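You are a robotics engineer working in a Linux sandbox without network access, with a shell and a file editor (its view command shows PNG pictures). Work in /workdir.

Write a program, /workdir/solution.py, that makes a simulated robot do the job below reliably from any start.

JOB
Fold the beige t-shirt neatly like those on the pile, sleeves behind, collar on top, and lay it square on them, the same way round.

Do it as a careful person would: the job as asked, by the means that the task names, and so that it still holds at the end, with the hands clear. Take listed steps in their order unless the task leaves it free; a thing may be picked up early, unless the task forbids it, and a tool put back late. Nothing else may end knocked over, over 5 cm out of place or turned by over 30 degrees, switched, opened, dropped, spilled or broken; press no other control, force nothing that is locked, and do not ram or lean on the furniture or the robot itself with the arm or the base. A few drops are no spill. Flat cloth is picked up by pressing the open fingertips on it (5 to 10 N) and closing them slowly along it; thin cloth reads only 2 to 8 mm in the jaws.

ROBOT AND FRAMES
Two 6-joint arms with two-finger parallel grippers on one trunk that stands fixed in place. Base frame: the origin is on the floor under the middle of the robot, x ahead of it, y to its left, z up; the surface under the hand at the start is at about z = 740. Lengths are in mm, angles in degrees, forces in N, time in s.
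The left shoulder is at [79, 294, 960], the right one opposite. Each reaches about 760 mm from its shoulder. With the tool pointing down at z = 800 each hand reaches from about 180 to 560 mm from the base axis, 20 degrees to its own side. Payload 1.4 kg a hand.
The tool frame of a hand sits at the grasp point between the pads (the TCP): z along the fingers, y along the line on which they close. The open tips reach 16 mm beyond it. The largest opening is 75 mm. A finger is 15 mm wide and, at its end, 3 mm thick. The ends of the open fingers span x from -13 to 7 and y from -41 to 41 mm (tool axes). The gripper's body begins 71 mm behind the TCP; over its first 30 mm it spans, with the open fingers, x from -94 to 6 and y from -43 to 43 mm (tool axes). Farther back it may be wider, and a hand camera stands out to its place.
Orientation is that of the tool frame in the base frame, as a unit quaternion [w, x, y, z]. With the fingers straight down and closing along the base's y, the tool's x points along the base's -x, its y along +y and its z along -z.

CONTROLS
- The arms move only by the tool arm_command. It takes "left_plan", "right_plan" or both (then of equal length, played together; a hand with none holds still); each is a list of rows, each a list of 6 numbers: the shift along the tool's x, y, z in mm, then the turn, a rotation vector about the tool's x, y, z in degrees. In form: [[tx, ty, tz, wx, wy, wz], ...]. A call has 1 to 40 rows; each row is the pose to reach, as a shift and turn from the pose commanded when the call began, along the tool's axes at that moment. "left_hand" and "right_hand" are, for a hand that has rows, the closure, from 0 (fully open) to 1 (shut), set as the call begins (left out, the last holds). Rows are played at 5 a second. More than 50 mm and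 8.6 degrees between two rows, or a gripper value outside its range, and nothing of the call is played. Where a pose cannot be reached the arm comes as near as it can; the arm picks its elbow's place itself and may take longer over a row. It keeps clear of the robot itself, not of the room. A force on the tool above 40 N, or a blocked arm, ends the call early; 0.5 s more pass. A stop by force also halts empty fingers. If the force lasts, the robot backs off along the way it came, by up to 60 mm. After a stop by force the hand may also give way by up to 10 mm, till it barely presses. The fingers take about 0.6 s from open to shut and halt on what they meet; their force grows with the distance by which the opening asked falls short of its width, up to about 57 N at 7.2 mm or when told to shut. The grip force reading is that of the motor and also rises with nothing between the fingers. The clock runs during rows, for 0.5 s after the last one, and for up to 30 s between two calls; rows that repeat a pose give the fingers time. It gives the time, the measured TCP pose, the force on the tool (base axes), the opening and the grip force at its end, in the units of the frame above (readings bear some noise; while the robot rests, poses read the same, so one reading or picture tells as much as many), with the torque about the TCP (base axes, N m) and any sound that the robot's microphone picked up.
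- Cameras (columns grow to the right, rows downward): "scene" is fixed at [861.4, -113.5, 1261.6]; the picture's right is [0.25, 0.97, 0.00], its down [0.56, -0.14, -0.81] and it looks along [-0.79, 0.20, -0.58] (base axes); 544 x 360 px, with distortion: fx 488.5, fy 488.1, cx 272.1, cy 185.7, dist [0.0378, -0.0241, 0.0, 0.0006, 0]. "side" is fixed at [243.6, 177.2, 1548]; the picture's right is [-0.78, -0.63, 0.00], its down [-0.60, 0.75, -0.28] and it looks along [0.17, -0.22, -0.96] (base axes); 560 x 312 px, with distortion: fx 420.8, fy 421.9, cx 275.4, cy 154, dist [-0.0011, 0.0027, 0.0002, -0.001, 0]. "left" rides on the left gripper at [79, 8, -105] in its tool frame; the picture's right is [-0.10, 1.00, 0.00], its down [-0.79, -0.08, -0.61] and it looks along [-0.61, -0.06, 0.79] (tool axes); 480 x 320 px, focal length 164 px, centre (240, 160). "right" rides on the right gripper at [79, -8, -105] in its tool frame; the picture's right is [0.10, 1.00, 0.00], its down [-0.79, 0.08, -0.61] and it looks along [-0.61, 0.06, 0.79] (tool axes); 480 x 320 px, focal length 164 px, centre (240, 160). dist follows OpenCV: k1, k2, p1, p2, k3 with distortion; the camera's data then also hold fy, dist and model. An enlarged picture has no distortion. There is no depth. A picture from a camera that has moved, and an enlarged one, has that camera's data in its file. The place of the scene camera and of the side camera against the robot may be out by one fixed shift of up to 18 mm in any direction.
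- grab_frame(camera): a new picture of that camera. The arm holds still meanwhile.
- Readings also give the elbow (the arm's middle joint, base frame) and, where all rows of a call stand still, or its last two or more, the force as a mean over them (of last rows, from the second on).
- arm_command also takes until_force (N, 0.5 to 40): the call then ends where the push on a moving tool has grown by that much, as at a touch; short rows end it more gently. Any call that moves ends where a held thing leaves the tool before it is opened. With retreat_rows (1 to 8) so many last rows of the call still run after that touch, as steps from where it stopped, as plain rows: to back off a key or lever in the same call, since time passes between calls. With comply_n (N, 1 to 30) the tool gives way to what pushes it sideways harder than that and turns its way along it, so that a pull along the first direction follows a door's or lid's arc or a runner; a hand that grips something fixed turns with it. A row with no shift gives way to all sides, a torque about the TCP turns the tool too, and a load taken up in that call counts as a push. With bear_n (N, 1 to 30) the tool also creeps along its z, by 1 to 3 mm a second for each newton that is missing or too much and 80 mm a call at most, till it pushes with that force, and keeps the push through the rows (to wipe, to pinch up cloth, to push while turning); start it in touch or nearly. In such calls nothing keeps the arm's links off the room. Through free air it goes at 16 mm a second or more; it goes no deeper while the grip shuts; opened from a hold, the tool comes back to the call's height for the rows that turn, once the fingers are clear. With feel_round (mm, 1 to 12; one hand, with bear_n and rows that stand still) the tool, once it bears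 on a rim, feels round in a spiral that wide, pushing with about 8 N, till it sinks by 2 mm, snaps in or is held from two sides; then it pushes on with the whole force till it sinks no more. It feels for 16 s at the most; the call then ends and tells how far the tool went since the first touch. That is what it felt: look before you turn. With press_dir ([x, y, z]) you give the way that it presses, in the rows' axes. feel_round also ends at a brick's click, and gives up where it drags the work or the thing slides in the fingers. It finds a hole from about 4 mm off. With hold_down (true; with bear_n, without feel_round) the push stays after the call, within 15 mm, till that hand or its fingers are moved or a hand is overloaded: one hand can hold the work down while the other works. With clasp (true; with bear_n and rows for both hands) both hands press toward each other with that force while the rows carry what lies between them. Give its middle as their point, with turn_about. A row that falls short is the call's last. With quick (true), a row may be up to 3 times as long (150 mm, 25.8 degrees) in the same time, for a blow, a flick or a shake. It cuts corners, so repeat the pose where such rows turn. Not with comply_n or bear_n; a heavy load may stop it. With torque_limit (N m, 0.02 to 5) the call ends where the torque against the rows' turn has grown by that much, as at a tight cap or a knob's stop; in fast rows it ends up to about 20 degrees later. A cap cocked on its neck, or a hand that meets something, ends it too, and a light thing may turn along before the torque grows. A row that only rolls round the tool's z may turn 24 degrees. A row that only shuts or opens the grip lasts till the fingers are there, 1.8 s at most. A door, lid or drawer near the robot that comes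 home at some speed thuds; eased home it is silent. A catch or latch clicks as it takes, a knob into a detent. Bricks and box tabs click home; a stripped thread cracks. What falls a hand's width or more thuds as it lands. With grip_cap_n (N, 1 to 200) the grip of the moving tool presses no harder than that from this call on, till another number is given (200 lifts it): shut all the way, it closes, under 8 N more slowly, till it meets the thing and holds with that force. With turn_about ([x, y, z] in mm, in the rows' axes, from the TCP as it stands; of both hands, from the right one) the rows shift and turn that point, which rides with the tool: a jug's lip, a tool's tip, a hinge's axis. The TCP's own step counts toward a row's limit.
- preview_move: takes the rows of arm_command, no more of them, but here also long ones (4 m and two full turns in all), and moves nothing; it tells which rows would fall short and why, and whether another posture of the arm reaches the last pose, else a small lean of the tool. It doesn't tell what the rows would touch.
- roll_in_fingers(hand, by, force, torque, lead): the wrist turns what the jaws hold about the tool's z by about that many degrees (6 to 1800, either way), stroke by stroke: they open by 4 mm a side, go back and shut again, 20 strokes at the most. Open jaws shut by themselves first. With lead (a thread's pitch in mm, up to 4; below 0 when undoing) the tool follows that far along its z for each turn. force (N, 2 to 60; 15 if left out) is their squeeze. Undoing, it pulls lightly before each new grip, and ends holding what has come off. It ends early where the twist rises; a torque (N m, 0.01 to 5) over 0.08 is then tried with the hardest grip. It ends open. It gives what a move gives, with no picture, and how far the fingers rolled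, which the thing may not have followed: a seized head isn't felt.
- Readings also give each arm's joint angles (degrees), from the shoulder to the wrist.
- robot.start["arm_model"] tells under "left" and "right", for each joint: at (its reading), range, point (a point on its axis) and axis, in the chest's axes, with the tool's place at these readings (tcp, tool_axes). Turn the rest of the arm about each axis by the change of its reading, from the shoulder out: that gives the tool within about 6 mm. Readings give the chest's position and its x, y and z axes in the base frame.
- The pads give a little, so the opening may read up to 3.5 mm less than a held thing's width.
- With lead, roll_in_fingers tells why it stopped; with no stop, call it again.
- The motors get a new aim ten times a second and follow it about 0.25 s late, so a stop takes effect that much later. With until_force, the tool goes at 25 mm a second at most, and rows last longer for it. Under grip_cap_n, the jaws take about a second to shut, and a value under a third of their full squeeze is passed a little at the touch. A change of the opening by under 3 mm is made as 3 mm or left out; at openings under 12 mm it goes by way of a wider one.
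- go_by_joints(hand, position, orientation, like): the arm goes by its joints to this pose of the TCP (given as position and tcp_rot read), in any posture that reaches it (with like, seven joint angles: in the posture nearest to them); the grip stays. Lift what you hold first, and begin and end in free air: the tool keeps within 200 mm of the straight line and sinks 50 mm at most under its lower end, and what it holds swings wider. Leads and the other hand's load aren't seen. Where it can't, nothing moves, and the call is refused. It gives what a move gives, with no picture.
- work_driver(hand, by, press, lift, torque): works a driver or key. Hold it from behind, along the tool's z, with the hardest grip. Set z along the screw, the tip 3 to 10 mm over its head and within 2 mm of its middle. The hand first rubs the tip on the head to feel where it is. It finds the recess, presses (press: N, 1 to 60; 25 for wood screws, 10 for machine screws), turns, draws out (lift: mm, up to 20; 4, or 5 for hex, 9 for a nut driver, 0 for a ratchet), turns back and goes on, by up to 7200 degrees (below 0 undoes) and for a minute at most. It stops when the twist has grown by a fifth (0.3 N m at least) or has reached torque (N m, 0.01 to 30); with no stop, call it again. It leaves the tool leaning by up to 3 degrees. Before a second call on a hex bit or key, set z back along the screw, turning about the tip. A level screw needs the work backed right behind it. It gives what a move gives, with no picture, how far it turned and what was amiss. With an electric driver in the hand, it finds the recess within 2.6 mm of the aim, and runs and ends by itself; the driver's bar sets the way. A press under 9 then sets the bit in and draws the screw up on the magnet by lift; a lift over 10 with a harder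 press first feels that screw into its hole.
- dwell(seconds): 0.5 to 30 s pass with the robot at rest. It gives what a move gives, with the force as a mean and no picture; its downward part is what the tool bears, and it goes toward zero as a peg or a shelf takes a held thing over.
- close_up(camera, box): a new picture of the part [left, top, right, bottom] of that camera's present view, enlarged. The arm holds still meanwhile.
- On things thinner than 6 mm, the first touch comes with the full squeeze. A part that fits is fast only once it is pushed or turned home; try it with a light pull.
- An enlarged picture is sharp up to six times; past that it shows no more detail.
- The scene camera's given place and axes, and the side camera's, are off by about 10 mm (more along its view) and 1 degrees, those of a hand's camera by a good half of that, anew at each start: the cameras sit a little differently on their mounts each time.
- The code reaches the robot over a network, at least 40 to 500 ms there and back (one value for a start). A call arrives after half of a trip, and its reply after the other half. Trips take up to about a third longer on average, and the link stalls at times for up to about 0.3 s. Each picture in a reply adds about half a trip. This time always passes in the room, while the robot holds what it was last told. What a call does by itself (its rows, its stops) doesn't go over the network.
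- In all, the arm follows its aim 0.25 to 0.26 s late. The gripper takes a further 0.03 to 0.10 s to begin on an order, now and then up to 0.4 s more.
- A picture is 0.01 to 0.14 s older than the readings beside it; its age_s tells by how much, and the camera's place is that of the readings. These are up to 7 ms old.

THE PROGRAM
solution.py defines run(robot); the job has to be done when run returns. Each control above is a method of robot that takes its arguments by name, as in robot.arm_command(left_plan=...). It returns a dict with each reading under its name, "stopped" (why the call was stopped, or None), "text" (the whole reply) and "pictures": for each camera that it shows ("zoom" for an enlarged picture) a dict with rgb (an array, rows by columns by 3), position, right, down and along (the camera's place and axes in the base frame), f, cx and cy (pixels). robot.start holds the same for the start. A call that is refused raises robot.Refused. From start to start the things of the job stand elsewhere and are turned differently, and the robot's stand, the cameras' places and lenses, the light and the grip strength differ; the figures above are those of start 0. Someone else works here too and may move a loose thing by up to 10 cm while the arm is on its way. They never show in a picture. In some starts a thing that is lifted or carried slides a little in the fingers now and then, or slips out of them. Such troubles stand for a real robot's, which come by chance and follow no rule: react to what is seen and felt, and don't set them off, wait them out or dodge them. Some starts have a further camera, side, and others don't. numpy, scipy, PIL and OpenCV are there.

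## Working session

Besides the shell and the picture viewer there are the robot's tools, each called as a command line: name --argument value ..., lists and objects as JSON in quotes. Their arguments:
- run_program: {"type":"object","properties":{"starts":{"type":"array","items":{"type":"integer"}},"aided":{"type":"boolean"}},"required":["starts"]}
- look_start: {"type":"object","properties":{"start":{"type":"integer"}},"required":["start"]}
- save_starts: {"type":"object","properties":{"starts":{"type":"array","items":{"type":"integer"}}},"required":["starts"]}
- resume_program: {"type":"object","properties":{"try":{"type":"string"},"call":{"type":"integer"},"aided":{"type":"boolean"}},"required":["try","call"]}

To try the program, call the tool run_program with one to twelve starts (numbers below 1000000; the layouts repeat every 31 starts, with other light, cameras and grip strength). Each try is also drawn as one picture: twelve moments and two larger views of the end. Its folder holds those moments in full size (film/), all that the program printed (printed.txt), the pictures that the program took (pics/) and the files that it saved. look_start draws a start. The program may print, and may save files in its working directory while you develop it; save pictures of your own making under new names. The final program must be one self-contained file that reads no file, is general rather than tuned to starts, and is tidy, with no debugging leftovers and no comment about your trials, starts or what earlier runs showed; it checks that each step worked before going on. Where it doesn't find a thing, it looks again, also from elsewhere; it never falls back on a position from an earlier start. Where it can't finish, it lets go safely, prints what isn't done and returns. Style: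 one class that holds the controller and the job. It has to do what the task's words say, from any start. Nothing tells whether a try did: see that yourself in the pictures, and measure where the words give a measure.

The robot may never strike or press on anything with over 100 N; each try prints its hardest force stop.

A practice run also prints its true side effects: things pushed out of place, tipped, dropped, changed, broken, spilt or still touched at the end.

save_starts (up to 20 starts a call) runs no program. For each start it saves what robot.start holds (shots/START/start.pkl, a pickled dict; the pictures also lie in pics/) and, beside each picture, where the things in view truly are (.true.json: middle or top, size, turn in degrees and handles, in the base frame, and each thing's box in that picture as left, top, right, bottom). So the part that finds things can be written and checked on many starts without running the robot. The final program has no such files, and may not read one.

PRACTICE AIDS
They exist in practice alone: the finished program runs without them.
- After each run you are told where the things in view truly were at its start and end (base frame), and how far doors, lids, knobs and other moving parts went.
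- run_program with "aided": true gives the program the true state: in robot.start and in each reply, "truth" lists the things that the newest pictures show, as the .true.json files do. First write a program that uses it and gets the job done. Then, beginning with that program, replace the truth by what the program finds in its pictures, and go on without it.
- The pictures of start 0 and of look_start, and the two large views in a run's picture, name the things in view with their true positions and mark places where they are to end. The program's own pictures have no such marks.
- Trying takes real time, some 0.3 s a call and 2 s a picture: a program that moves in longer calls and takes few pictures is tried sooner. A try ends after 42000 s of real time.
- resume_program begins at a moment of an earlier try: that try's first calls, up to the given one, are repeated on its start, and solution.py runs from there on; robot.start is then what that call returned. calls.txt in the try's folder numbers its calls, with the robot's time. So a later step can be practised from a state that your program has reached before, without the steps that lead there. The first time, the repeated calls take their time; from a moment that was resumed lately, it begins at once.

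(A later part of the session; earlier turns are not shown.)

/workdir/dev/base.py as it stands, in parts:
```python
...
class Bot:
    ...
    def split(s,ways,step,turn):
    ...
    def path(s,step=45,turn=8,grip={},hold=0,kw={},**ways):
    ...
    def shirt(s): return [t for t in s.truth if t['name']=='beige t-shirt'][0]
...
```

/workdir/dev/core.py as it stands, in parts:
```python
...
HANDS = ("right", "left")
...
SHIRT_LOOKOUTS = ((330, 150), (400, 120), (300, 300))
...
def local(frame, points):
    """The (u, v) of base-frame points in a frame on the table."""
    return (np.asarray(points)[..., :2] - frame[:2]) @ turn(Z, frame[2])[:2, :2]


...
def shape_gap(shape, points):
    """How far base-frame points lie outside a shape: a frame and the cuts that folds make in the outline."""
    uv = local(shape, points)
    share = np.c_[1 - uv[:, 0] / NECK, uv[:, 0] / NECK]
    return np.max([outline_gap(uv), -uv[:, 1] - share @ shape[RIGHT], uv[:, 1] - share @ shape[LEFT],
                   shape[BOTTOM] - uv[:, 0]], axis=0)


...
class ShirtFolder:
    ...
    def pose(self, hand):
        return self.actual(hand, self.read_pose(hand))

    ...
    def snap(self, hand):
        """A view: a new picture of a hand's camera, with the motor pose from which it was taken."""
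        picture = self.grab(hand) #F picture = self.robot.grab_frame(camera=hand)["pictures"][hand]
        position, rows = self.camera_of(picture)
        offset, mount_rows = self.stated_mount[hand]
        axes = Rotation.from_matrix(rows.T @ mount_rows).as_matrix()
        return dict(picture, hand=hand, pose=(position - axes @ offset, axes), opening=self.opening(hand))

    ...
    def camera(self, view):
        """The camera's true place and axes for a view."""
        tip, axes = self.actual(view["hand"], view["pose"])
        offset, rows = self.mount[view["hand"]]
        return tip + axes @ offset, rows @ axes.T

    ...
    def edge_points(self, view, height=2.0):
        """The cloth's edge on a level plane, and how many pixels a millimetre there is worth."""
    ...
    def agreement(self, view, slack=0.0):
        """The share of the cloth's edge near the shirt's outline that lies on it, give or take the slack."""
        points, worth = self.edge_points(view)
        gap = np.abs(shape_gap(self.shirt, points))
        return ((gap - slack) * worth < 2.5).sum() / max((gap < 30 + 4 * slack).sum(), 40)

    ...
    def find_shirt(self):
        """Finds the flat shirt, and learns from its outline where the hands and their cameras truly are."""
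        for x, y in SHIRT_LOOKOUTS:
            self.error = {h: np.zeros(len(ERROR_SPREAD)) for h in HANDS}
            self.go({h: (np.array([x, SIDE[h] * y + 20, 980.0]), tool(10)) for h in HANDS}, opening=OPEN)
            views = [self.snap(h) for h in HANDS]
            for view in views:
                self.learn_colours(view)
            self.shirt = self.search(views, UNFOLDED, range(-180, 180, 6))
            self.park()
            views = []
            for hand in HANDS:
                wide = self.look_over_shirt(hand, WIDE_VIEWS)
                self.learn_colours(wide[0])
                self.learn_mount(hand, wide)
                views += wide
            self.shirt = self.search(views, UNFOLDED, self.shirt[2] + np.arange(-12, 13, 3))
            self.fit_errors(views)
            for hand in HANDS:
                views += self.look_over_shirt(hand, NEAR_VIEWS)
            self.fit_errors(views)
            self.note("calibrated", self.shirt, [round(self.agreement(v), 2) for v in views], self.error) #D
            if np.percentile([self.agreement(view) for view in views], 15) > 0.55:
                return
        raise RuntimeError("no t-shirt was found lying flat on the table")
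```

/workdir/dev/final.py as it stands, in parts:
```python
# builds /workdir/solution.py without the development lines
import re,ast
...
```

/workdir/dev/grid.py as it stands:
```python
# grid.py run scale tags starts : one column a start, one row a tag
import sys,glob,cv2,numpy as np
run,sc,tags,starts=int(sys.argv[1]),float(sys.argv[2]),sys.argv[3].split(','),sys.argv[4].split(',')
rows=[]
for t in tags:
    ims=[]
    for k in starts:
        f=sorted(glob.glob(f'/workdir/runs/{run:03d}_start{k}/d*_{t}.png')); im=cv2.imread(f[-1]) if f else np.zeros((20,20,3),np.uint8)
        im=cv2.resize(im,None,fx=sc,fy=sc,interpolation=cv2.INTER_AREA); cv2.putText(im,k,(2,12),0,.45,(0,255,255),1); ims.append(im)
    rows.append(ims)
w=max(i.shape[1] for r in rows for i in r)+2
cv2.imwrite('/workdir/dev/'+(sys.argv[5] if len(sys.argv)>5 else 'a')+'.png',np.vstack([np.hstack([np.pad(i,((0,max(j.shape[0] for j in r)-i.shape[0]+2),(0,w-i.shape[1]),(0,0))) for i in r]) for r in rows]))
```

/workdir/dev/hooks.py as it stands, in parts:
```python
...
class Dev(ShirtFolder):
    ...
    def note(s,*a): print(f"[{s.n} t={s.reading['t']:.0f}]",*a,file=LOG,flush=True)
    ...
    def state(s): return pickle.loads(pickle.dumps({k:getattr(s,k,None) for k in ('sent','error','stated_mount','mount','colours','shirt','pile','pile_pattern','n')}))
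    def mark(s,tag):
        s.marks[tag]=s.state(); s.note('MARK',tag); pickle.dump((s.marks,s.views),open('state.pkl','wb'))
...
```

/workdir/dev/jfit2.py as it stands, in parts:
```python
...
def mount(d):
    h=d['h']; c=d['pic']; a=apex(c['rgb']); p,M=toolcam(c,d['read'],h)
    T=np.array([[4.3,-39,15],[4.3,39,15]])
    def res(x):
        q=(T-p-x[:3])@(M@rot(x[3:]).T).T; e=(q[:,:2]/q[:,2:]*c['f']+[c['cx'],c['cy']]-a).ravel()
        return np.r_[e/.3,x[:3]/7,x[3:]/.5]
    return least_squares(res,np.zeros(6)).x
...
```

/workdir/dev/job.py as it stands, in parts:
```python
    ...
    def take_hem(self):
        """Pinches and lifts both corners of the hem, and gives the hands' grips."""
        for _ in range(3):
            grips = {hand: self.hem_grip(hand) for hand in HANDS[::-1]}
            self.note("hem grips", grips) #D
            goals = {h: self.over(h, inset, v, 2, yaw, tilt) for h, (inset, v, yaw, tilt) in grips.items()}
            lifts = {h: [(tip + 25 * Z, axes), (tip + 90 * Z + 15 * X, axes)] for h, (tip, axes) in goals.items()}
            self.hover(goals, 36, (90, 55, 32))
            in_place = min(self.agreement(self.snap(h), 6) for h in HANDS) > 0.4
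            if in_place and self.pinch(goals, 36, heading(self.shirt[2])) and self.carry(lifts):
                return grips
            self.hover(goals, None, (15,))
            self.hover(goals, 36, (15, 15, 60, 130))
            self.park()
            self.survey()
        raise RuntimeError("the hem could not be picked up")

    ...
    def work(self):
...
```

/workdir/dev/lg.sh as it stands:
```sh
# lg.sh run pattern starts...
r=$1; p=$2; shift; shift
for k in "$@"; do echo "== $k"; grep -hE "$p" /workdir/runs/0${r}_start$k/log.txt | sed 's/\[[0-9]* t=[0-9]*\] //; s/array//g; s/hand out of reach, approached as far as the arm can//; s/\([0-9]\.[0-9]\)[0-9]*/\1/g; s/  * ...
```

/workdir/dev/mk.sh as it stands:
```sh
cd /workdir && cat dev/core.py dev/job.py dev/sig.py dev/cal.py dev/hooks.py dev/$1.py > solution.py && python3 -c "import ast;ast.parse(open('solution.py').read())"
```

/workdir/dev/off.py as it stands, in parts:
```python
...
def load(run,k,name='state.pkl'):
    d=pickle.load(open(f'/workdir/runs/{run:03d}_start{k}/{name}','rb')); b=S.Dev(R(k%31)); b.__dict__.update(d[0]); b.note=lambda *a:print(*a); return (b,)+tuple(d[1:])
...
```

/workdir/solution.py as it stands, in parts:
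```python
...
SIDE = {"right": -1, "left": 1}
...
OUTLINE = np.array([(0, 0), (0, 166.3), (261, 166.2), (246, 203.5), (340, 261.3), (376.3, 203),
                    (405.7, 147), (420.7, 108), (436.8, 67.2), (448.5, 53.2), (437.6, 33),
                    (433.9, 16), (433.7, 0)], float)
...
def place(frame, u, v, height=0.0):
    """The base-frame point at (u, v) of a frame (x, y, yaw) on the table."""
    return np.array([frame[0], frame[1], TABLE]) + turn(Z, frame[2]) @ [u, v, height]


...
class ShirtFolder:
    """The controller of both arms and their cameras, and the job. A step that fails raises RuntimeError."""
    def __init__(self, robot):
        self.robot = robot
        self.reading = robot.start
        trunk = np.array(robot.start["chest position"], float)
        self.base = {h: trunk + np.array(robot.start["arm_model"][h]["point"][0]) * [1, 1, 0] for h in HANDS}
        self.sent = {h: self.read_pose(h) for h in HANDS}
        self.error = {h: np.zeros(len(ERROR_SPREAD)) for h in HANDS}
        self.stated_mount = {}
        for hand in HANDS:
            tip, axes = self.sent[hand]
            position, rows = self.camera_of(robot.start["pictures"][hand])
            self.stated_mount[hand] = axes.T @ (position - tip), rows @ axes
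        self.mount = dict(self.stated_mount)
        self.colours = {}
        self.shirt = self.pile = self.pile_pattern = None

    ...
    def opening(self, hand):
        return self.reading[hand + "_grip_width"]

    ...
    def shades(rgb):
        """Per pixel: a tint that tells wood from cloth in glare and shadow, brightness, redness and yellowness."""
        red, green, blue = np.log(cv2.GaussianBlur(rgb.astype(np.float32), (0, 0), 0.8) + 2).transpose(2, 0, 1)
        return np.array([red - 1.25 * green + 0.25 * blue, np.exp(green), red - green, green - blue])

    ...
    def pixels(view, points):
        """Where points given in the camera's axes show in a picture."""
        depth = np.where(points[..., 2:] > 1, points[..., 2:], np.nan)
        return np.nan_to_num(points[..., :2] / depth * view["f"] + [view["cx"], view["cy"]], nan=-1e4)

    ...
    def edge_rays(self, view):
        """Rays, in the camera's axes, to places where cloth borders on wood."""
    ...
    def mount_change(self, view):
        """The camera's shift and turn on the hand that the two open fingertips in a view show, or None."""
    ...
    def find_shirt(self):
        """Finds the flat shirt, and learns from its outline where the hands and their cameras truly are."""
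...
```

View /workdir/dev/a.png

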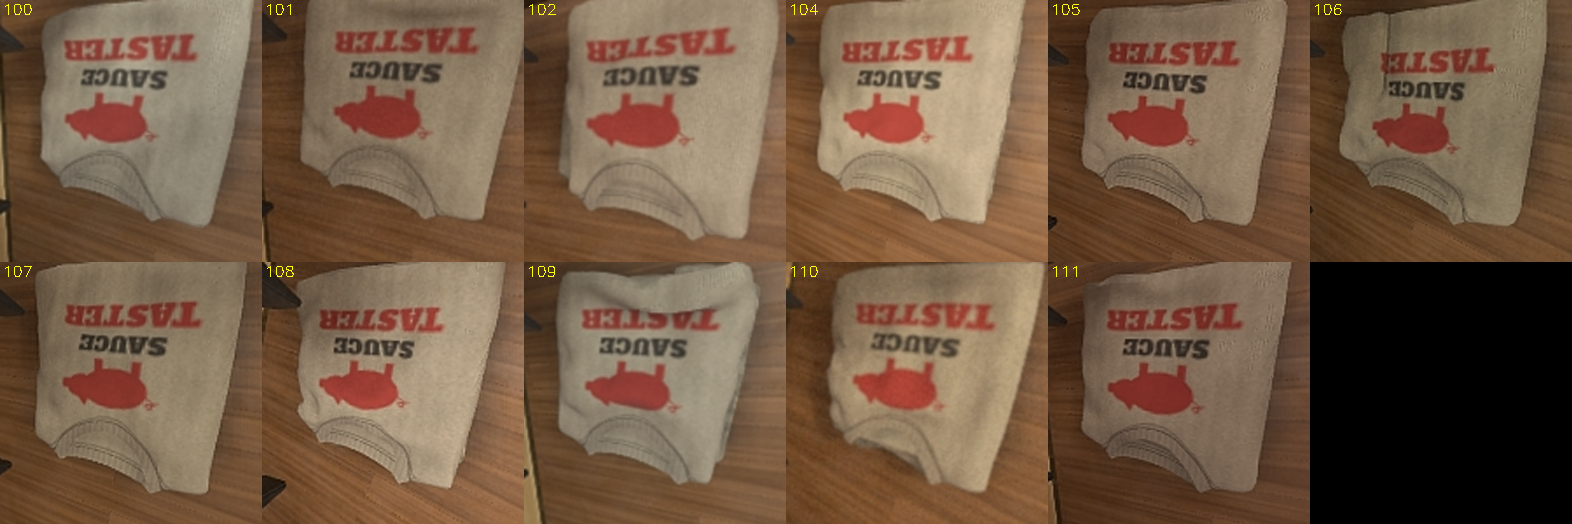

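View /workdir/dev/b.png

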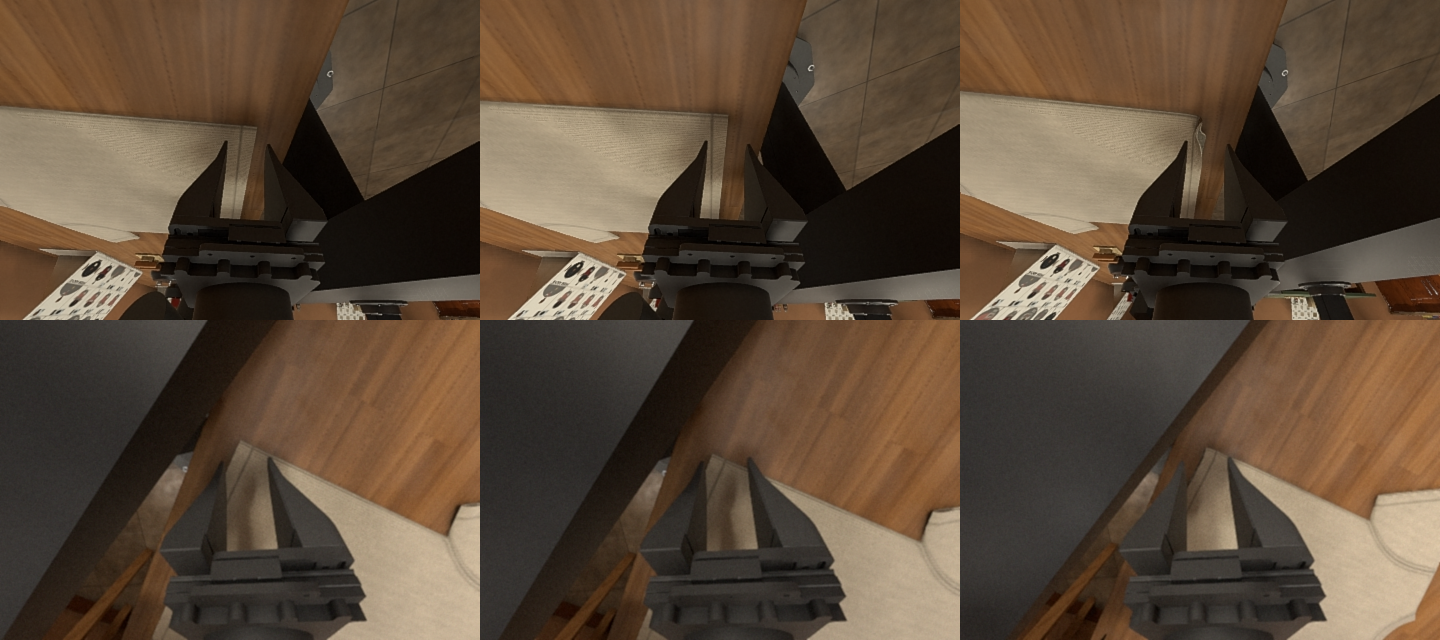

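```bash
cd /workdir && python3 - <<'E'
s=open('dev/job.py').read()
s=s.replace("""            in_place = min(self.agreement(self.snap(h), 6) for h in HANDS) > 0.4
""","""            views = [self.snap(h) for h in HANDS]
            in_place = min(self.agreement(view, 6) for view in views) > 0.4
            self.note("hover", [self.agreement(v, 6) * 100 for v in views], {h: self.pose(h)[0] - goals[h][0] for h in HANDS}) #D
            self.views.setdefault("hover", []).extend(views) #D
""")
open('dev/job.py','w').write(s)
E
cat > dev/e26.py <<'E'
def run(robot):
    b=Dev(robot)
    try: b.work(); b.mark('end')
    except Exception as e:
        import traceback; b.note(traceback.format_exc())
E
sh dev/mk.sh e26
```

```text
(no output)
```

run_program --starts '[103,106,109]' --aided true

```text
start 103: the program ran to its end; ended at 189 s after 127 calls; force stops 0; side effects: none; picture: runs/030_start103/film.png
truly, at the start (base frame, mm): beige t-shirt middle [459.0, 18.0, 742.0], its own corners (two of the hem, then the upper outer ends) [[279.0, -204.0, 742.0], [191.0, 118.0, 742.0], [503.0, 292.0, 743.0], [636.0, -195.0, 743.0]], the middle of its top edge [654.0, 72.0, 742.0], 100% lying open; folded beige t-shirt middle [463.0, -370.0, 771.0], turned -83.0 degrees; folded beige t-shirt middle [464.0, -362.0, 750.0], turned -85.0 degrees; side handle middle [409.0, 435.0, 762.0], turned -75.0 degrees; water pan middle [194.0, 423.0, 772.0], turned -75.0 degrees; lid knob middle [307.0, 464.0, 757.0], turned -75.0 degrees; handle rest middle [402.0, 459.0, 750.0], turned -75.0 degrees; side handle middle [396.0, 483.0, 762.0], turned -75.0 degrees
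truly, at the end (base frame, mm): beige t-shirt middle [459.0, 18.0, 742.0], its own corners (two of the hem, then the upper outer ends) [[279.0, -204.0, 742.0], [191.0, 118.0, 742.0], [503.0, 292.0, 743.0], [636.0, -195.0, 743.0]], the middle of its top edge [654.0, 72.0, 742.0], 100% lying open; water pan middle [194.0, 423.0, 772.0], turned -75.0 degrees; lid knob middle [307.0, 464.0, 757.0], turned -75.0 degrees; side handle middle [409.0, 435.0, 762.0], turned -75.0 degrees; side handle middle [396.0, 483.0, 762.0], turned -75.0 degrees; folded beige t-shirt middle [463.0, -370.0, 771.0], turned -83.0 degrees; handle rest middle [402.0, 459.0, 750.0], turned -75.0 degrees; fire door middle [112.0, 558.0, 784.0], turned -75.0 degrees; folded beige t-shirt middle [464.0, -362.0, 750.0], turned -85.0 degrees; smoker lid middle [314.0, 611.0, 775.0], turned -75.0 degrees; parts stand middle [88.0, 642.0, 763.0], turned -75.0 degrees
Not done: the hem could not be picked up.

start 106: the program ran to its end; ended at 296 s after 152 calls; force stops 0; side effects: none; picture: runs/030_start106/film.png
truly, at the start (base frame, mm): beige t-shirt middle [459.0, -53.0, 742.0], its own corners (two of the hem, then the upper outer ends) [[279.0, -274.0, 742.0], [191.0, 47.0, 742.0], [503.0, 221.0, 743.0], [636.0, -266.0, 743.0]], the middle of its top edge [654.0, 1.0, 742.0], 100% lying open; water pan middle [194.0, 352.0, 772.0], turned -75.0 degrees; side handle middle [409.0, 364.0, 762.0], turned -75.0 degrees; lid knob middle [307.0, 393.0, 757.0], turned -75.0 degrees; handle rest middle [402.0, 388.0, 750.0], turned -75.0 degrees; side handle middle [396.0, 412.0, 762.0], turned -75.0 degrees; folded beige t-shirt middle [498.0, -443.0, 771.0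], turned -66.0 degrees; folded beige t-shirt middle [498.0, -433.0, 750.0], turned -69.0 degrees
truly, at the end (base frame, mm): beige t-shirt middle [487.0, -445.0, 794.0], its own corners (two of the hem, then the upper outer ends) [[530.0, -392.0, 787.0], [558.0, -475.0, 802.0], [488.0, -385.0, 798.0], [542.0, -468.0, 783.0]], the middle of its top edge [588.0, -405.0, 783.0], 29% lying open; lid knob middle [307.0, 393.0, 757.0], turned -75.0 degrees; water pan middle [194.0, 352.0, 772.0], turned -75.0 degrees; side handle middle [396.0, 412.0, 762.0], turned -75.0 degrees; smoker lid middle [314.0, 540.0, 775.0], turned -75.0 degrees; side handle middle [409.0, 364.0, 762.0], turned -75.0 degrees; fire door middle [112.0, 488.0, 784.0], turned -75.0 degrees; handle rest middle [402.0, 388.0, 750.0], turned -75.0 degrees; folded beige t-shirt middle [498.0, -443.0, 771.0], turned -66.0 degrees; folded beige t-shirt middle [498.0, -433.0, 750.0], turned -69.0 degrees; parts stand middle [88.0, 572.0, 763.0], turned -75.0 degrees; fire bowl middle [238.0, 753.0, 790.0], turned -75.0 degrees; leaflet middle [606.0, 605.0, 873.0], turned -75.0 degrees
Done: the shirt lies folded on the pile; its edges are within 10 mm of the pile's, its collar within 2 mm of the middle.

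start 109: the program ran to its end; ended at 284 s after 149 calls; force stops 0; side effects: none; picture: runs/030_start109/film.png
truly, at the start (base frame, mm): beige t-shirt middle [530.0, 89.0, 742.0], its own corners (two of the hem, then the upper outer ends) [[350.0, -133.0, 742.0], [262.0, 188.0, 742.0], [574.0, 363.0, 743.0], [707.0, -124.0, 743.0]], the middle of its top edge [725.0, 142.0, 742.0], 100% lying open; water pan middle [265.0, 493.0, 772.0], turned -75.0 degrees; side handle middle [480.0, 505.0, 762.0], turned -75.0 degrees; folded beige t-shirt middle [551.0, -345.0, 771.0], turned -85.0 degrees; lid knob middle [378.0, 535.0, 757.0], turned -75.0 degrees; folded beige t-shirt middle [552.0, -338.0, 750.0], turned -87.0 degrees; handle rest middle [473.0, 530.0, 750.0], turned -75.0 degrees; side handle middle [466.0, 554.0, 762.0], turned -75.0 degrees
truly, at the end (base frame, mm): beige t-shirt middle [534.0, -350.0, 794.0], its own corners (two of the hem, then the upper outer ends) [[617.0, -301.0, 788.0], [610.0, -403.0, 801.0], [548.0, -297.0, 791.0], [575.0, -399.0, 783.0]], the middle of its top edge [652.0, -340.0, 783.0], 28% lying open; water pan middle [265.0, 493.0, 772.0], turned -75.0 degrees; lid knob middle [378.0, 535.0, 757.0], turned -75.0 degrees; side handle middle [480.0, 505.0, 762.0], turned -75.0 degrees; side handle middle [466.0, 554.0, 762.0], turned -75.0 degrees; handle rest middle [473.0, 530.0, 750.0], turned -75.0 degrees; folded beige t-shirt middle [551.0, -345.0, 771.0], turned -85.0 degrees; folded beige t-shirt middle [552.0, -338.0, 750.0], turned -87.0 degrees
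Done: the shirt lies folded on the pile; its edges are within 6 mm of the pile's, its collar within 4 mm of the middle.
```

```bash
cd /workdir; sh dev/lg.sh 30 "hover|grips|refit|\.\. " 103; sh dev/lg.sh 30 "hover|RESULT" 106 109; python3 dev/wid.py 30 | cut -c1-175; python3 dev/grid.py 30 0.9 top_half,top_left,top_drawn,final 106,109 a; python3 -c "
import cv2,numpy as np,glob
R=[]
for k in (106,109):
    I=[cv2.imread(sorted(glob.glob(f'runs/030_start{k}/d*_{t}.png'))[-1]) for t in ('top_half','top_left','top_drawn','final')]
    R.append(np.hstack([cv2.resize(i,(int(i.shape[1]*320/i.shape[0]),320)) for i in I]))
w=max(r.shape[1] for r in R); cv2.imwrite('dev/a.png',np.vstack([np.pad(r,((0,0),(0,w-r.shape[1]),(0,0))) for r in R]))"
```

```text
== 103
hem grips {'left': (9, 152, -60, -25), 'right': (9, 152, -90, 10)}
hover [34.8, 82.8] {'right': ([ 4. , 0.5, 35. ]), 'left': ([ 3.7, -0.9, 37.2])}
refit [ 226.6 -40.8 15. 400. 400. 400. 400. -100. ] 177
hem grips {'left': (9, 152, -60, -25), 'right': (9, 152, -90, 10)}
 .. None ["left : row 5 (row 5: the arm would meet the robot's body; short by 7.0 mm and 2.0 degrees)"]
hover [7.8, 97.0] {'right': ([-0.6, -1.1, 89.9]), 'left': ([ 9.2, -0.4, 96.1])}
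refit [ 226.1 -40.2 15. 400. 400. 400. 400. -100. ] 154
hem grips {'left': (9, 152, -60, -25), 'right': (9, 152, -90, 10)}
 .. None ["left : row 5 (row 5: the arm would meet the robot's body; short by 11.0 mm and 3.0 degrees)"]
hover [5.6, 95.6] {'right': ([ 1. , 0.4, 89.8]), 'left': ([10.4, -1.1, 98.9])}
refit [ 227.2 -41.2 14.5 400. 400. 400. 400. -100. ] 197
== 106
hover [98.3, 93.5] {'right': ([ 0.2, -0.5, 87.8]), 'left': ([ 8. , 0.6, 97.1])}
RESULT [ 9.5 4.5 -1.5 5.5] 22 -2 94.0
== 109
hover [90.4, 91.9] {'right': ([ 2.1, 1.3, 38.1]), 'left': ([ 2.4, 0.1, 36.7])}
RESULT [ 3.5 5.5 -4.5 -2.5] 12 -4 96.0
30 030_start103 -
30 106 fold  61 swung  -71 edge 314 236  -0.0 put 306 -64 lean 33 | u -122 106  left 101 right  -94 (med  -84 in  -79) W 195 L 229 fill 0.89 neck  98  -2 top 35
30 109 fold  64 swung  -80 edge 308 237  -3.5 put 300 -67 lean 32 | u -118 105  left  92 right  -95 (med  -90 in  -85) W 187 L 222 fill 0.91 neck 101  -4 top 37
```

View /workdir/dev/a.png

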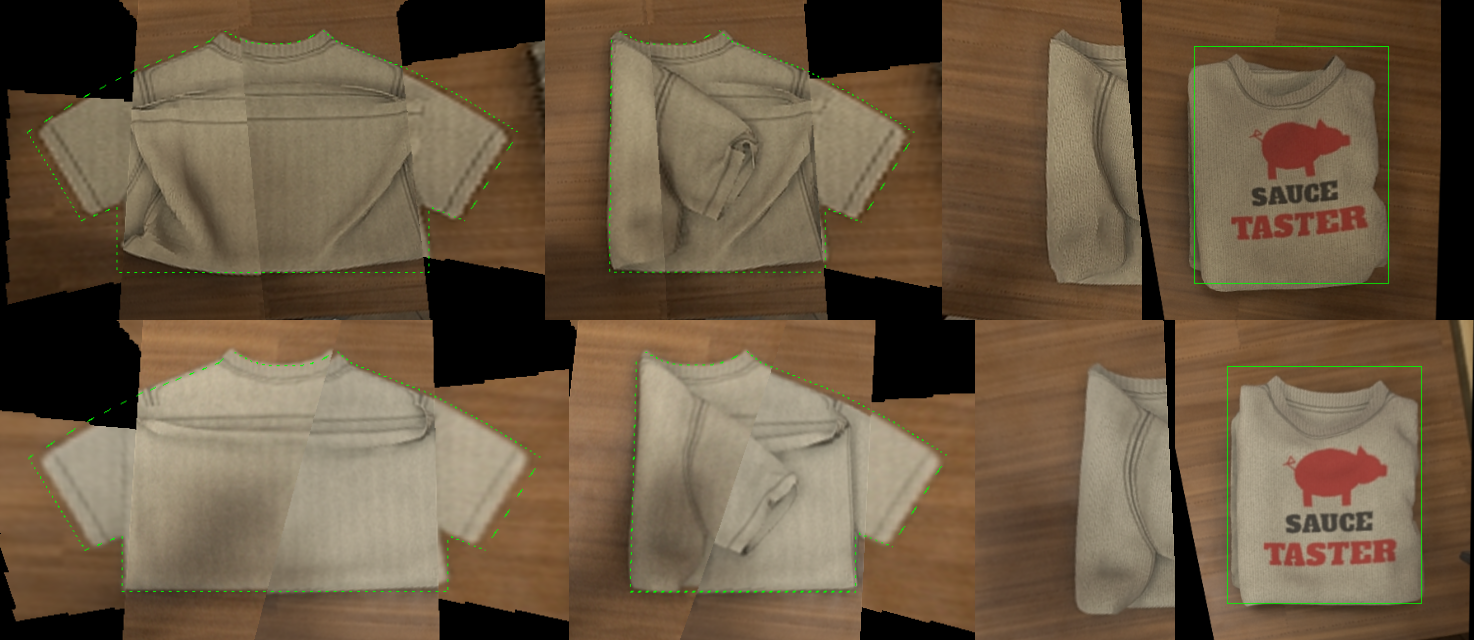

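```bash
cd /workdir && cat > dev/t6.py <<'E'
import sys,pickle; sys.path.insert(0,'/workdir')
import os; os.chdir('/tmp/fake')
import solution as S, numpy as np, cv2
marks,views=pickle.load(open('/workdir/runs/030_start103/state.pkl','rb'))
b=S.Dev.__new__(S.Dev); b.__dict__.update(marks['start']); b.base={h:np.array([60.,S.SIDE[h]*300.,960.]) for h in S.HANDS}
print(b.colours); ims=[]
for v in [views['hover'][0],views['hover'][2],views['pile'][0]]:
    im=v['rgb'].copy(); L=v['labels']; sh=b.shades(v['rgb'])
    o=im//2; o[L==1]+=np.uint8([0,100,0]); o[L==-1]+=np.uint8([100,0,0])
    px=(v['rays'][:,:2]*v['f']+[240,160]).astype(int); o[px[:,1].clip(0,319),px[:,0].clip(0,479)]=255
    t=np.uint8(np.clip((sh[0]-b.colours['right'][0])*500+128,0,255))
    ims.append(np.hstack([im,o,np.dstack([t]*3)]))
cv2.imwrite('/workdir/dev/a.png',np.vstack(ims)[:,:,::-1])
E
python3 dev/t6.py
```

```text
{'right': (0.15056683, 134.24306, 0.112914085, 0.222126), 'left': (0.15752396, 151.13576, 0.11316013, 0.18666792)}
```

View /workdir/dev/a.png

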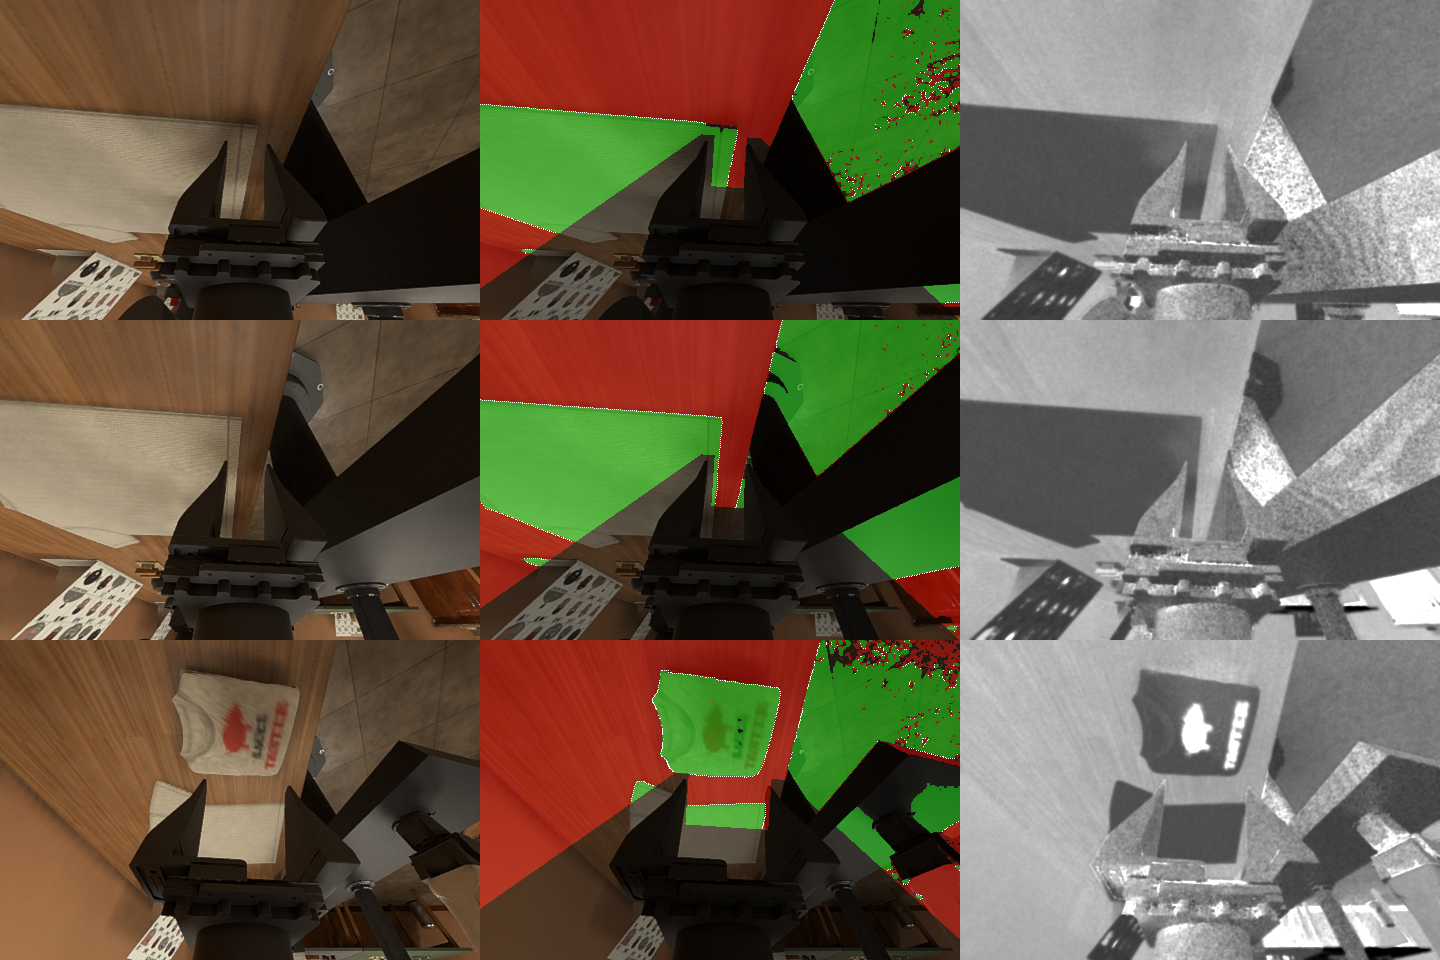

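```bash
cd /workdir && grep -A3 "calibrated" runs/030_start103/log.txt | cut -c1-420; grep TRUTH runs/030_start103/log.txt | head -2; cat >> dev/t6.py <<'E'
print(b.shirt, b.pile)
for i,v in enumerate(views['hover'][:4]):
    p,w=b.edge_points(v); uv=S.local(b.shirt,p); g=S.shape_gap(b.shirt,p)
    near=np.abs(g)<54; print(i,v['hand'],len(p),near.sum(),np.histogram(g[near],[-54,-30,-15,-8,-4,0,4,8,15,30,54])[0], 'cam',S.local(b.shirt,b.camera(v)[0]),b.camera(v)[0][2]-740)
    side=near&(np.abs(uv[:,1])>140)&(uv[:,0]>20); print('   side',[(int(u),round(float(np.median(np.abs(uv[side&(np.abs(uv[:,0]-u)<20),1]))),1)) for u in (40,80,120,160,200) if (side&(np.abs(uv[:,0]-u)<20)).any()])
print({h:(b.mount[h][0]-b.stated_mount[h][0]) for h in S.HANDS})
E
python3 dev/t6.py
```

```text
[52 t=74] calibrated [ 235.9  -38.4   15.1  400.   400.   400.   400.  -100. ] [0.7, 0.59, 0.99, 0.65, 0.75, 1.0, 1.0, 1.0, 1.0, 1.0, 0.48, 0.38, 0.99, 0.9, 0.32, 1.0, 1.0, 0.95, 1.0, 1.0, 1.0, 1.0] {'right': array([ 0. ,  0.9, -2.7,  6.1, -0.6,  1.3,  0.5,  0.2,  0.9, -6. , -6.1,  1.3, -6.5,  0.5, -1.8, -0. ,  2.4, -3.9, -5.9,  3.4]), 'left': array([-0.1, -0.5,  0.6, -0.8,  0.3, -0.1,  0.3,  0.1, -1. , -0.3,  0.8,  
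[62 t=95] pile [ 129.4 -422.8    7.2   94.1   94.3   94.1   94.3  221.5] 259
[63 t=98] MARK start
[65 t=104] hem grips {'left': (9, 152, -60, -25), 'right': (9, 152, -90, 10)}
[77 t=125] TRUTH half hemR,hemL,cuffL,cuffR [[8, -171], [7, 163], [353, 250], [355, -255]] neck [442, -2] top 7.0
[91 t=152] TRUTH half hemR,hemL,cuffL,cuffR [[9, -172], [7, 162], [354, 249], [356, -256]] neck [442, -3] top 7.0
{'right': (0.15056683, 134.24306, 0.112914085, 0.222126), 'left': (0.15752396, 151.13576, 0.11316013, 0.18666792)}
[ 235.9  -38.4   15.1  400.   400.   400.   400.  -100. ] [ 148.5 -420.4    7.2   94.    94.    94.    94.   219. ]
0 right 476 227 [ 0 84 38  0 32 30 17  0  0 26] cam [  26.1 -241.6] 133.23874537301413
   side [(40, 150.9), (80, 151.0), (120, 151.0), (160, 151.1), (200, 151.1)]
1 left 222 204 [  6  15   0   0   0 153  16   0   0  14] cam [  3.8 170. ] 177.71330507888797
   side [(40, 167.7), (80, 167.6), (120, 167.4), (160, 166.9), (200, 166.9)]
2 right 368 263 [  0   4 124   2  42   2   0  23  38  28] cam [  13.1 -242.1] 187.29915015406664
   side [(40, 152.3), (80, 152.2), (120, 152.1), (160, 151.8), (200, 151.7)]
3 left 236 201 [  0   0  22   8   0 165   5   0   0   1] cam [ -2.1 174.4] 235.45782533703596
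   side [(40, 168.4), (80, 168.5), (120, 168.3), (160, 167.6), (200, 167.6)]
{'right': array([-10. ,  -7. ,  11.3]), 'left': array([-4.8, -5.1,  3.4])}
```

```bash
cd /workdir && ls runs/030_start103/pics | head -8 | tr '\n' ' '; cat runs/030_start103/pics/$(ls runs/030_start103/pics | grep json | head -1); python3 - <<'E'
import pickle,glob,numpy as np
np.set_printoptions(precision=1,suppress=True,linewidth=200)
for f in sorted(glob.glob('runs/02[68]_start*/state.pkl')+glob.glob('runs/030_start*/state.pkl')):
    m=pickle.load(open(f,'rb'))[0]['start']; s=m['stated_mount']
    print(f[5:17],s['right'][0],*[m['mount'][h][0]-s[h][0] for h in s],*[round(float(np.abs(m['error'][h][8:]).max()),1) for h in s])
E
```

```text
000_left.json 000_left.png 000_right.json 000_right.png 000_scene.json 000_scene.png 000_side.json 000_side.png {"position": [230.0, 132.8, 1102.6], "right": [0.1046, 0.9945, -0.0142], "down": [0.7855, -0.0738, 0.6145], "along": [0.61, -0.0754, -0.7888], "f": 164.1, "cx": 240.0, "cy": 160.0, "age_s": 0.039}026_start13/ [  82.1   -7.6 -120.7] [-5.2 -0.6  0.9] [ 2.4  0.9 -8.4] 5.5 11.4
026_start15/ [  82.5   -7.3 -120.6] [-7.6  0.2  1.9] [-1.5  9.7 -1.7] 5.3 6.4
026_start17/ [  82.1   -7.5 -120.6] [ 1.5  2.7 -3.7] [-1.3  4.3 -0. ] 11.1 11.1
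026_start18/ [  82.4   -8.3 -120.3] [-1.6  2.4 -0. ] [13.8 -0.3 -5.9] 10.3 10.3
026_start20/ [  82.1   -8.2 -120.6] [-8.3  0.   9. ] [-6.8 -2.9  1.6] 10.6 3.8
026_start21/ [  82.5   -7.6 -120.6] [-7.6  1.2 12.2] [ 7.3  2.7 -8.9] 9.3 9.3
026_start24/ [  82.2   -7.  -120.6] [-2.5 -3.7  3.2] [ 4.9 -5.5 -3.2] 6.4 6.9
026_start26/ [  81.6   -8.1 -120.9] [ 1.8 -1.2 -0.3] [11.4  3.  -2.9] 13.4 13.4
026_start29/ [  81.7   -7.6 -120.6] [-5.8  1.7  2.7] [ 8.3 -2.  -1.4] 4.3 4.9
026_start30/ [  81.9   -7.8 -120.9] [-10.5  -0.5   4.1] [-7.9  2.6  7.3] 7.4 11.7
026_start4/s [  82.3   -8.4 -120.5] [-0.2 -1.8 -3.8] [-8.5 -2.1 12.1] 6.6 8.2
026_start7/s [  82.5   -7.6 -120.3] [ 0.8 -0.5 12.5] [ 3.  -4.5  0.8] 3.1 7.1
028_start0/s [  81.9   -7.5 -120.6] [ 1.2 -1.9 -3.8] [-9.6  0.5  5.5] 5.6 6.5
028_start1/s [  82.3   -8.2 -120.5] [-2.1  1.  -2.3] [0.3 5.2 0.7] 12.5 12.5
028_start10/ [  82.1   -8.1 -120.6] [ 2.6  4.8 -2.4] [-3.6  0.1  2. ] 6.6 7.7
028_start17/ [  82.1   -7.5 -120.6] [ 1.5  2.7 -3.6] [-1.3  4.3 -0. ] 10.9 10.9
028_start2/s [  82.5   -8.  -120.7] [-10.3   0.7   8.8] [-1.3 -6.9  6.4] 6.8 3.4
028_start20/ [  82.1   -8.2 -120.6] [-8.3  0.   8.9] [-6.7 -2.9  1.6] 9.4 2.7
028_start26/ [  81.6   -8.1 -120.9] [ 1.8 -1.2 -0.3] [11.4  3.  -2.9] 12.7 12.6
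028_start3/s [  82.6   -7.9 -120.7] [-4.2 -4.5 -0.5] [ 1.6 -5.6 -1.8] 6.0 6.0
028_start30/ [  81.9   -7.8 -120.9] [-10.5  -0.5   4.2] [-7.9  2.6  7.3] 7.2 9.6
028_start6/s [  82.1   -8.  -120.4] [-2.1 -1.6  6.5] [-8.3  4.6  3.1] 9.0 5.6
028_start8/s [  81.9   -7.8 -120.4] [-1.  -2.8  2.1] [ 1.5 -1.  -2.3] 8.1 8.1
028_start9/s [  83.5   -7.4 -119.3] [-3.3 -1.7 -9. ] [ 0.9 -2.2 -2.7] 10.0 13.8
030_start103 [  82.6   -7.2 -120.5] [-10.   -7.   11.3] [-4.8 -5.1  3.4] 6.5 6.4
030_start106 [  82.1   -7.4 -120.8] [ 1.9 -0.9  0.7] [ 0.7 -1.4  0.1] 6.0 11.5
030_start109 [  80.    -7.7 -117.4] [  8.4  -4.5 -12.8] [-2.9  1.7  6.3] 7.5 4.3
```

```bash
cd /workdir && cat > dev/replay.py <<'E'
# offline replay of the looking steps from a run's saved pictures
import sys,os,glob,json,pickle,importlib.util; import numpy as np,cv2
np.set_printoptions(precision=1,suppress=True,linewidth=200)
def load(path='/workdir/solution.py'):
    os.makedirs('/tmp/fake',exist_ok=True); os.chdir('/tmp/fake')
    sp=importlib.util.spec_from_file_location('sol',path); S=importlib.util.module_from_spec(sp); sp.loader.exec_module(S); return S
def pics(d):
    out=[]
    for f in sorted(glob.glob(d+'/pics/*.png')):
        n,cam=os.path.basename(f)[:-4].split('_')[:2]
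        if cam in('left','right') and int(n)>0: p=json.load(open(f[:-3]+'json')); p['rgb']=cv2.imread(f)[:,:,::-1].copy(); out.append((cam,p))
    return out
class Rob:
    class Refused(Exception): pass
    def __init__(s,d): s.p=pics(d); s.i=0
    def grab_frame(s,camera):
        cam,p=s.p[s.i]; assert cam==camera,(cam,camera,s.i); s.i+=1; return {'pictures':{cam:p}}
def make(S,d):
    b=S.ShirtFolder.__new__(S.ShirtFolder); b.robot=Rob(d); b.base={h:np.array([60.,S.SIDE[h]*300.,960.]) for h in S.HANDS}
    b.reading={h+'_grip_width':74.9 for h in S.HANDS}
    if os.path.exists(d+'/state.pkl'): b.stated_mount=pickle.load(open(d+'/state.pkl','rb'))[0]['start']['stated_mount']
    else:
        st=pickle.load(open(f"/workdir/shots/{d.split('start')[-1]}/start.pkl",'rb')); b=S.ShirtFolder(type('R',(),{'start':st})); b.robot=Rob(d)
    b.mount=dict(b.stated_mount); b.colours={}; b.shirt=b.pile=None; b.error={h:np.zeros(len(S.ERROR_SPREAD)) for h in S.HANDS}
    b.go=lambda *a,**k:True; b.note=lambda *a:None; b.grab=lambda h:b.robot.grab_frame(h)['pictures'][h]; b.seen=[]
    snap=b.snap
    def s2(h): v=snap(h); b.seen.append(v); return v
    b.snap=s2; return b
def overlay(S,b,v):
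    im=v['rgb'].copy(); px=(b.edge_rays(v)[:,:2]*v['f']+[240,160]).astype(int); im[px[:,1].clip(0,319),px[:,0].clip(0,479)]=(0,255,255)
    o=np.vstack([S.OUTLINE,S.OUTLINE[::-1]*[1,-1]]); o=np.vstack([np.linspace(a,c,12) for a,c in zip(o,o[1:])]); P=np.array([S.place(b.shirt,u,w,2) for u,w in o]); p,R=b.camera(v); q=b.pixels(v,(P-p)@R.T)
    for x,y in q:
        if 0<=x<480 and 0<=y<320: cv2.circle(im,(int(x),int(y)),1,(255,0,255),-1)
    return im
E
cat > dev/t7.py <<'E'
from replay import *
S=load(); b=make(S,'/workdir/runs/030_start103'); b.find_shirt(); print(b.shirt[:3]); V=[v for v in b.seen[2:] if v['hand']=='right']
print([round(b.agreement(v),2) for v in V]); print(np.array([b.mount_change(v) if b.mount_change(v) is not None else np.zeros(6) for v in V]))
I=[cv2.resize(overlay(S,b,v),None,fx=.8,fy=.8,interpolation=cv2.INTER_AREA) for v in V]; I.append(I[0]*0)
cv2.imwrite('/workdir/dev/a.png',np.vstack([np.hstack(I[i:i+4]) for i in(0,4,8)])[:,:,::-1])
E
cd dev && python3 t7.py
```

```text
Traceback (most recent call last):
  File "/workdir/dev/t7.py", line 2, in <module>
    S=load(); b=make(S,'/workdir/runs/030_start103'); b.find_shirt(); print(b.shirt[:3]); V=[v for v in b.seen[2:] if v['hand']=='right']
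                                                      ~~~~~~~~~~~~^^
  File "/workdir/solution.py", line 548, in find_shirt
    views = [self.snap(h) for h in HANDS]
             ~~~~~~~~~^^^
  File "/workdir/dev/replay.py", line 27, in s2
    def s2(h): v=snap(h); b.seen.append(v); return v
                 ~~~~^^^
  File "/workdir/solution.py", line 330, in snap
    picture = self.grab(hand) #F picture = self.robot.grab_frame(camera=hand)["pictures"][hand]
  File "/workdir/dev/replay.py", line 25, in <lambda>
    b.go=lambda *a,**k:True; b.note=lambda *a:None; b.grab=lambda h:b.robot.grab_frame(h)['pictures'][h]; b.seen=[]
                                                                    ~~~~~~~~~~~~~~~~~~^^^
  File "/workdir/dev/replay.py", line 17, in grab_frame
    cam,p=s.p[s.i]; assert cam==camera,(cam,camera,s.i); s.i+=1; return {'pictures':{cam:p}}
                           ^^^^^^^^^^^
AssertionError: ('right', 'left', 25)
```

View /workdir/dev/a.png

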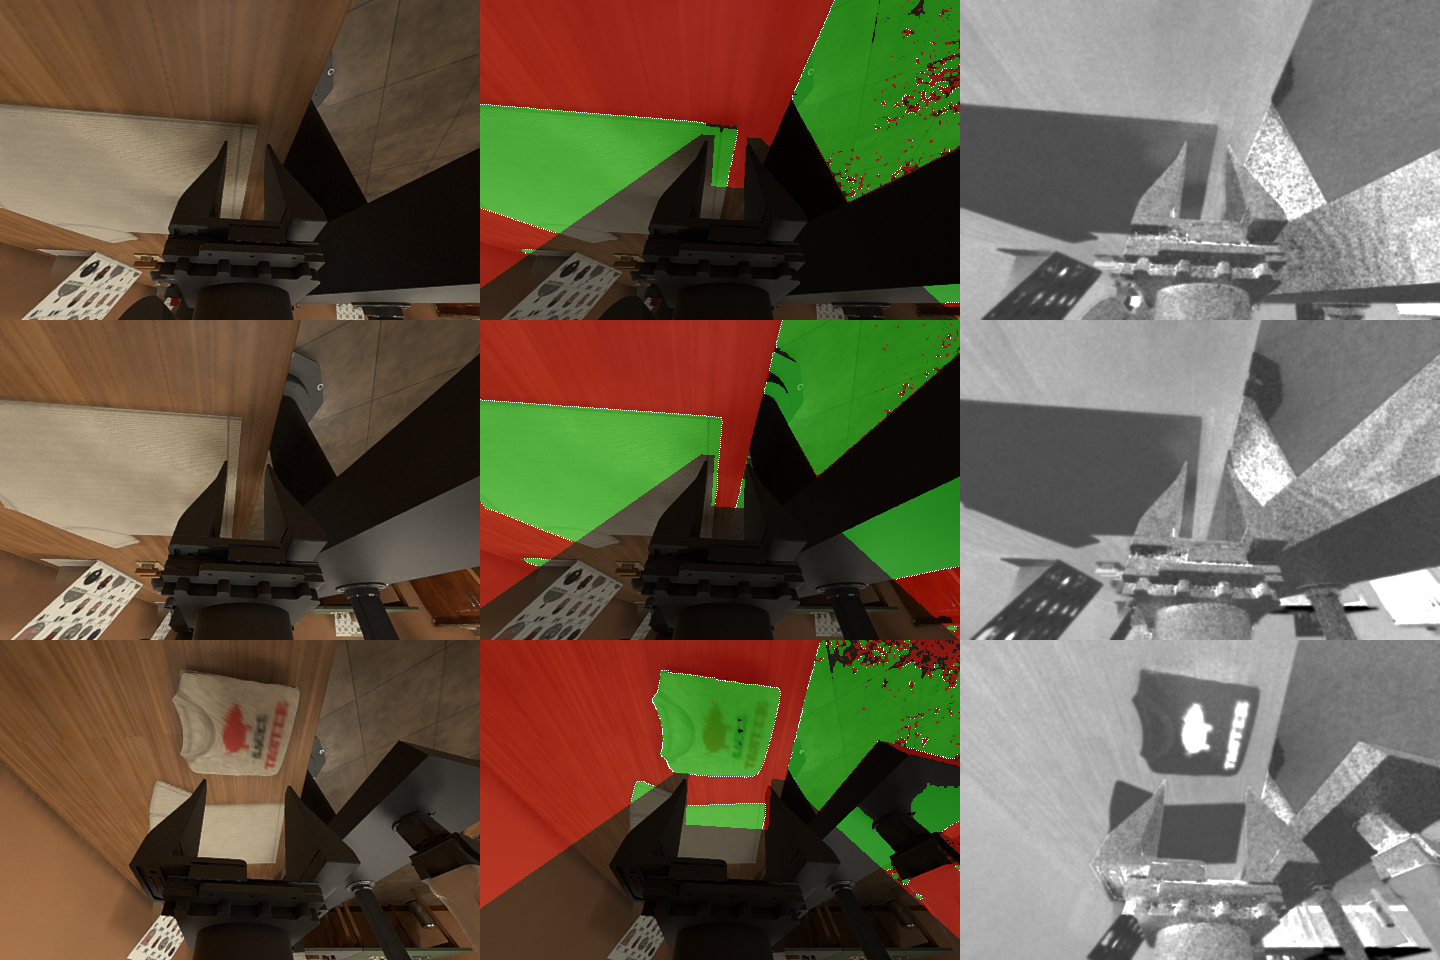

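```bash
cd /workdir/dev && cat >> replay.py <<'E'
def calibrate(S,d):
    S.SHIRT_LOOKOUTS=S.SHIRT_LOOKOUTS[:1]; b=make(S,d)
    try: b.find_shirt(); b.ok=True
    except RuntimeError: b.ok=False
    return b
E
sed -i "s|b=make(S,'/workdir/runs/030_start103'); b.find_shirt();|b=calibrate(S,'/workdir/runs/030_start103');|" t7.py && python3 t7.py
```

```text
[235.7 -39.5  15.1]
[0.77, 0.58, 0.99, 0.72, 0.53, 0.47, 0.51, 0.99, 0.87, 0.33, 1.0]
[[  3.4  -7.   -8.   -0.1  -0.    0.3]
 [-26.5 -13.9  30.6  -6.3  -0.1  12.1]
 [  3.4  -7.   -8.   -0.1  -0.    0.2]
 [-23.5  11.1  36.6  -0.7  -0.    0.8]
 [  0.    0.    0.    0.    0.    0. ]
 [  0.    0.    0.    0.    0.    0. ]
 [  3.3  -6.9  -7.8  -0.1  -0.    0.3]
 [  3.3  -7.   -7.7  -0.   -0.    0.2]
 [  3.4  -7.   -7.9  -0.   -0.    0.2]
 [  3.3  -7.   -7.9  -0.1  -0.    0.2]
 [  3.3  -7.   -8.1  -0.   -0.    0.2]]
```

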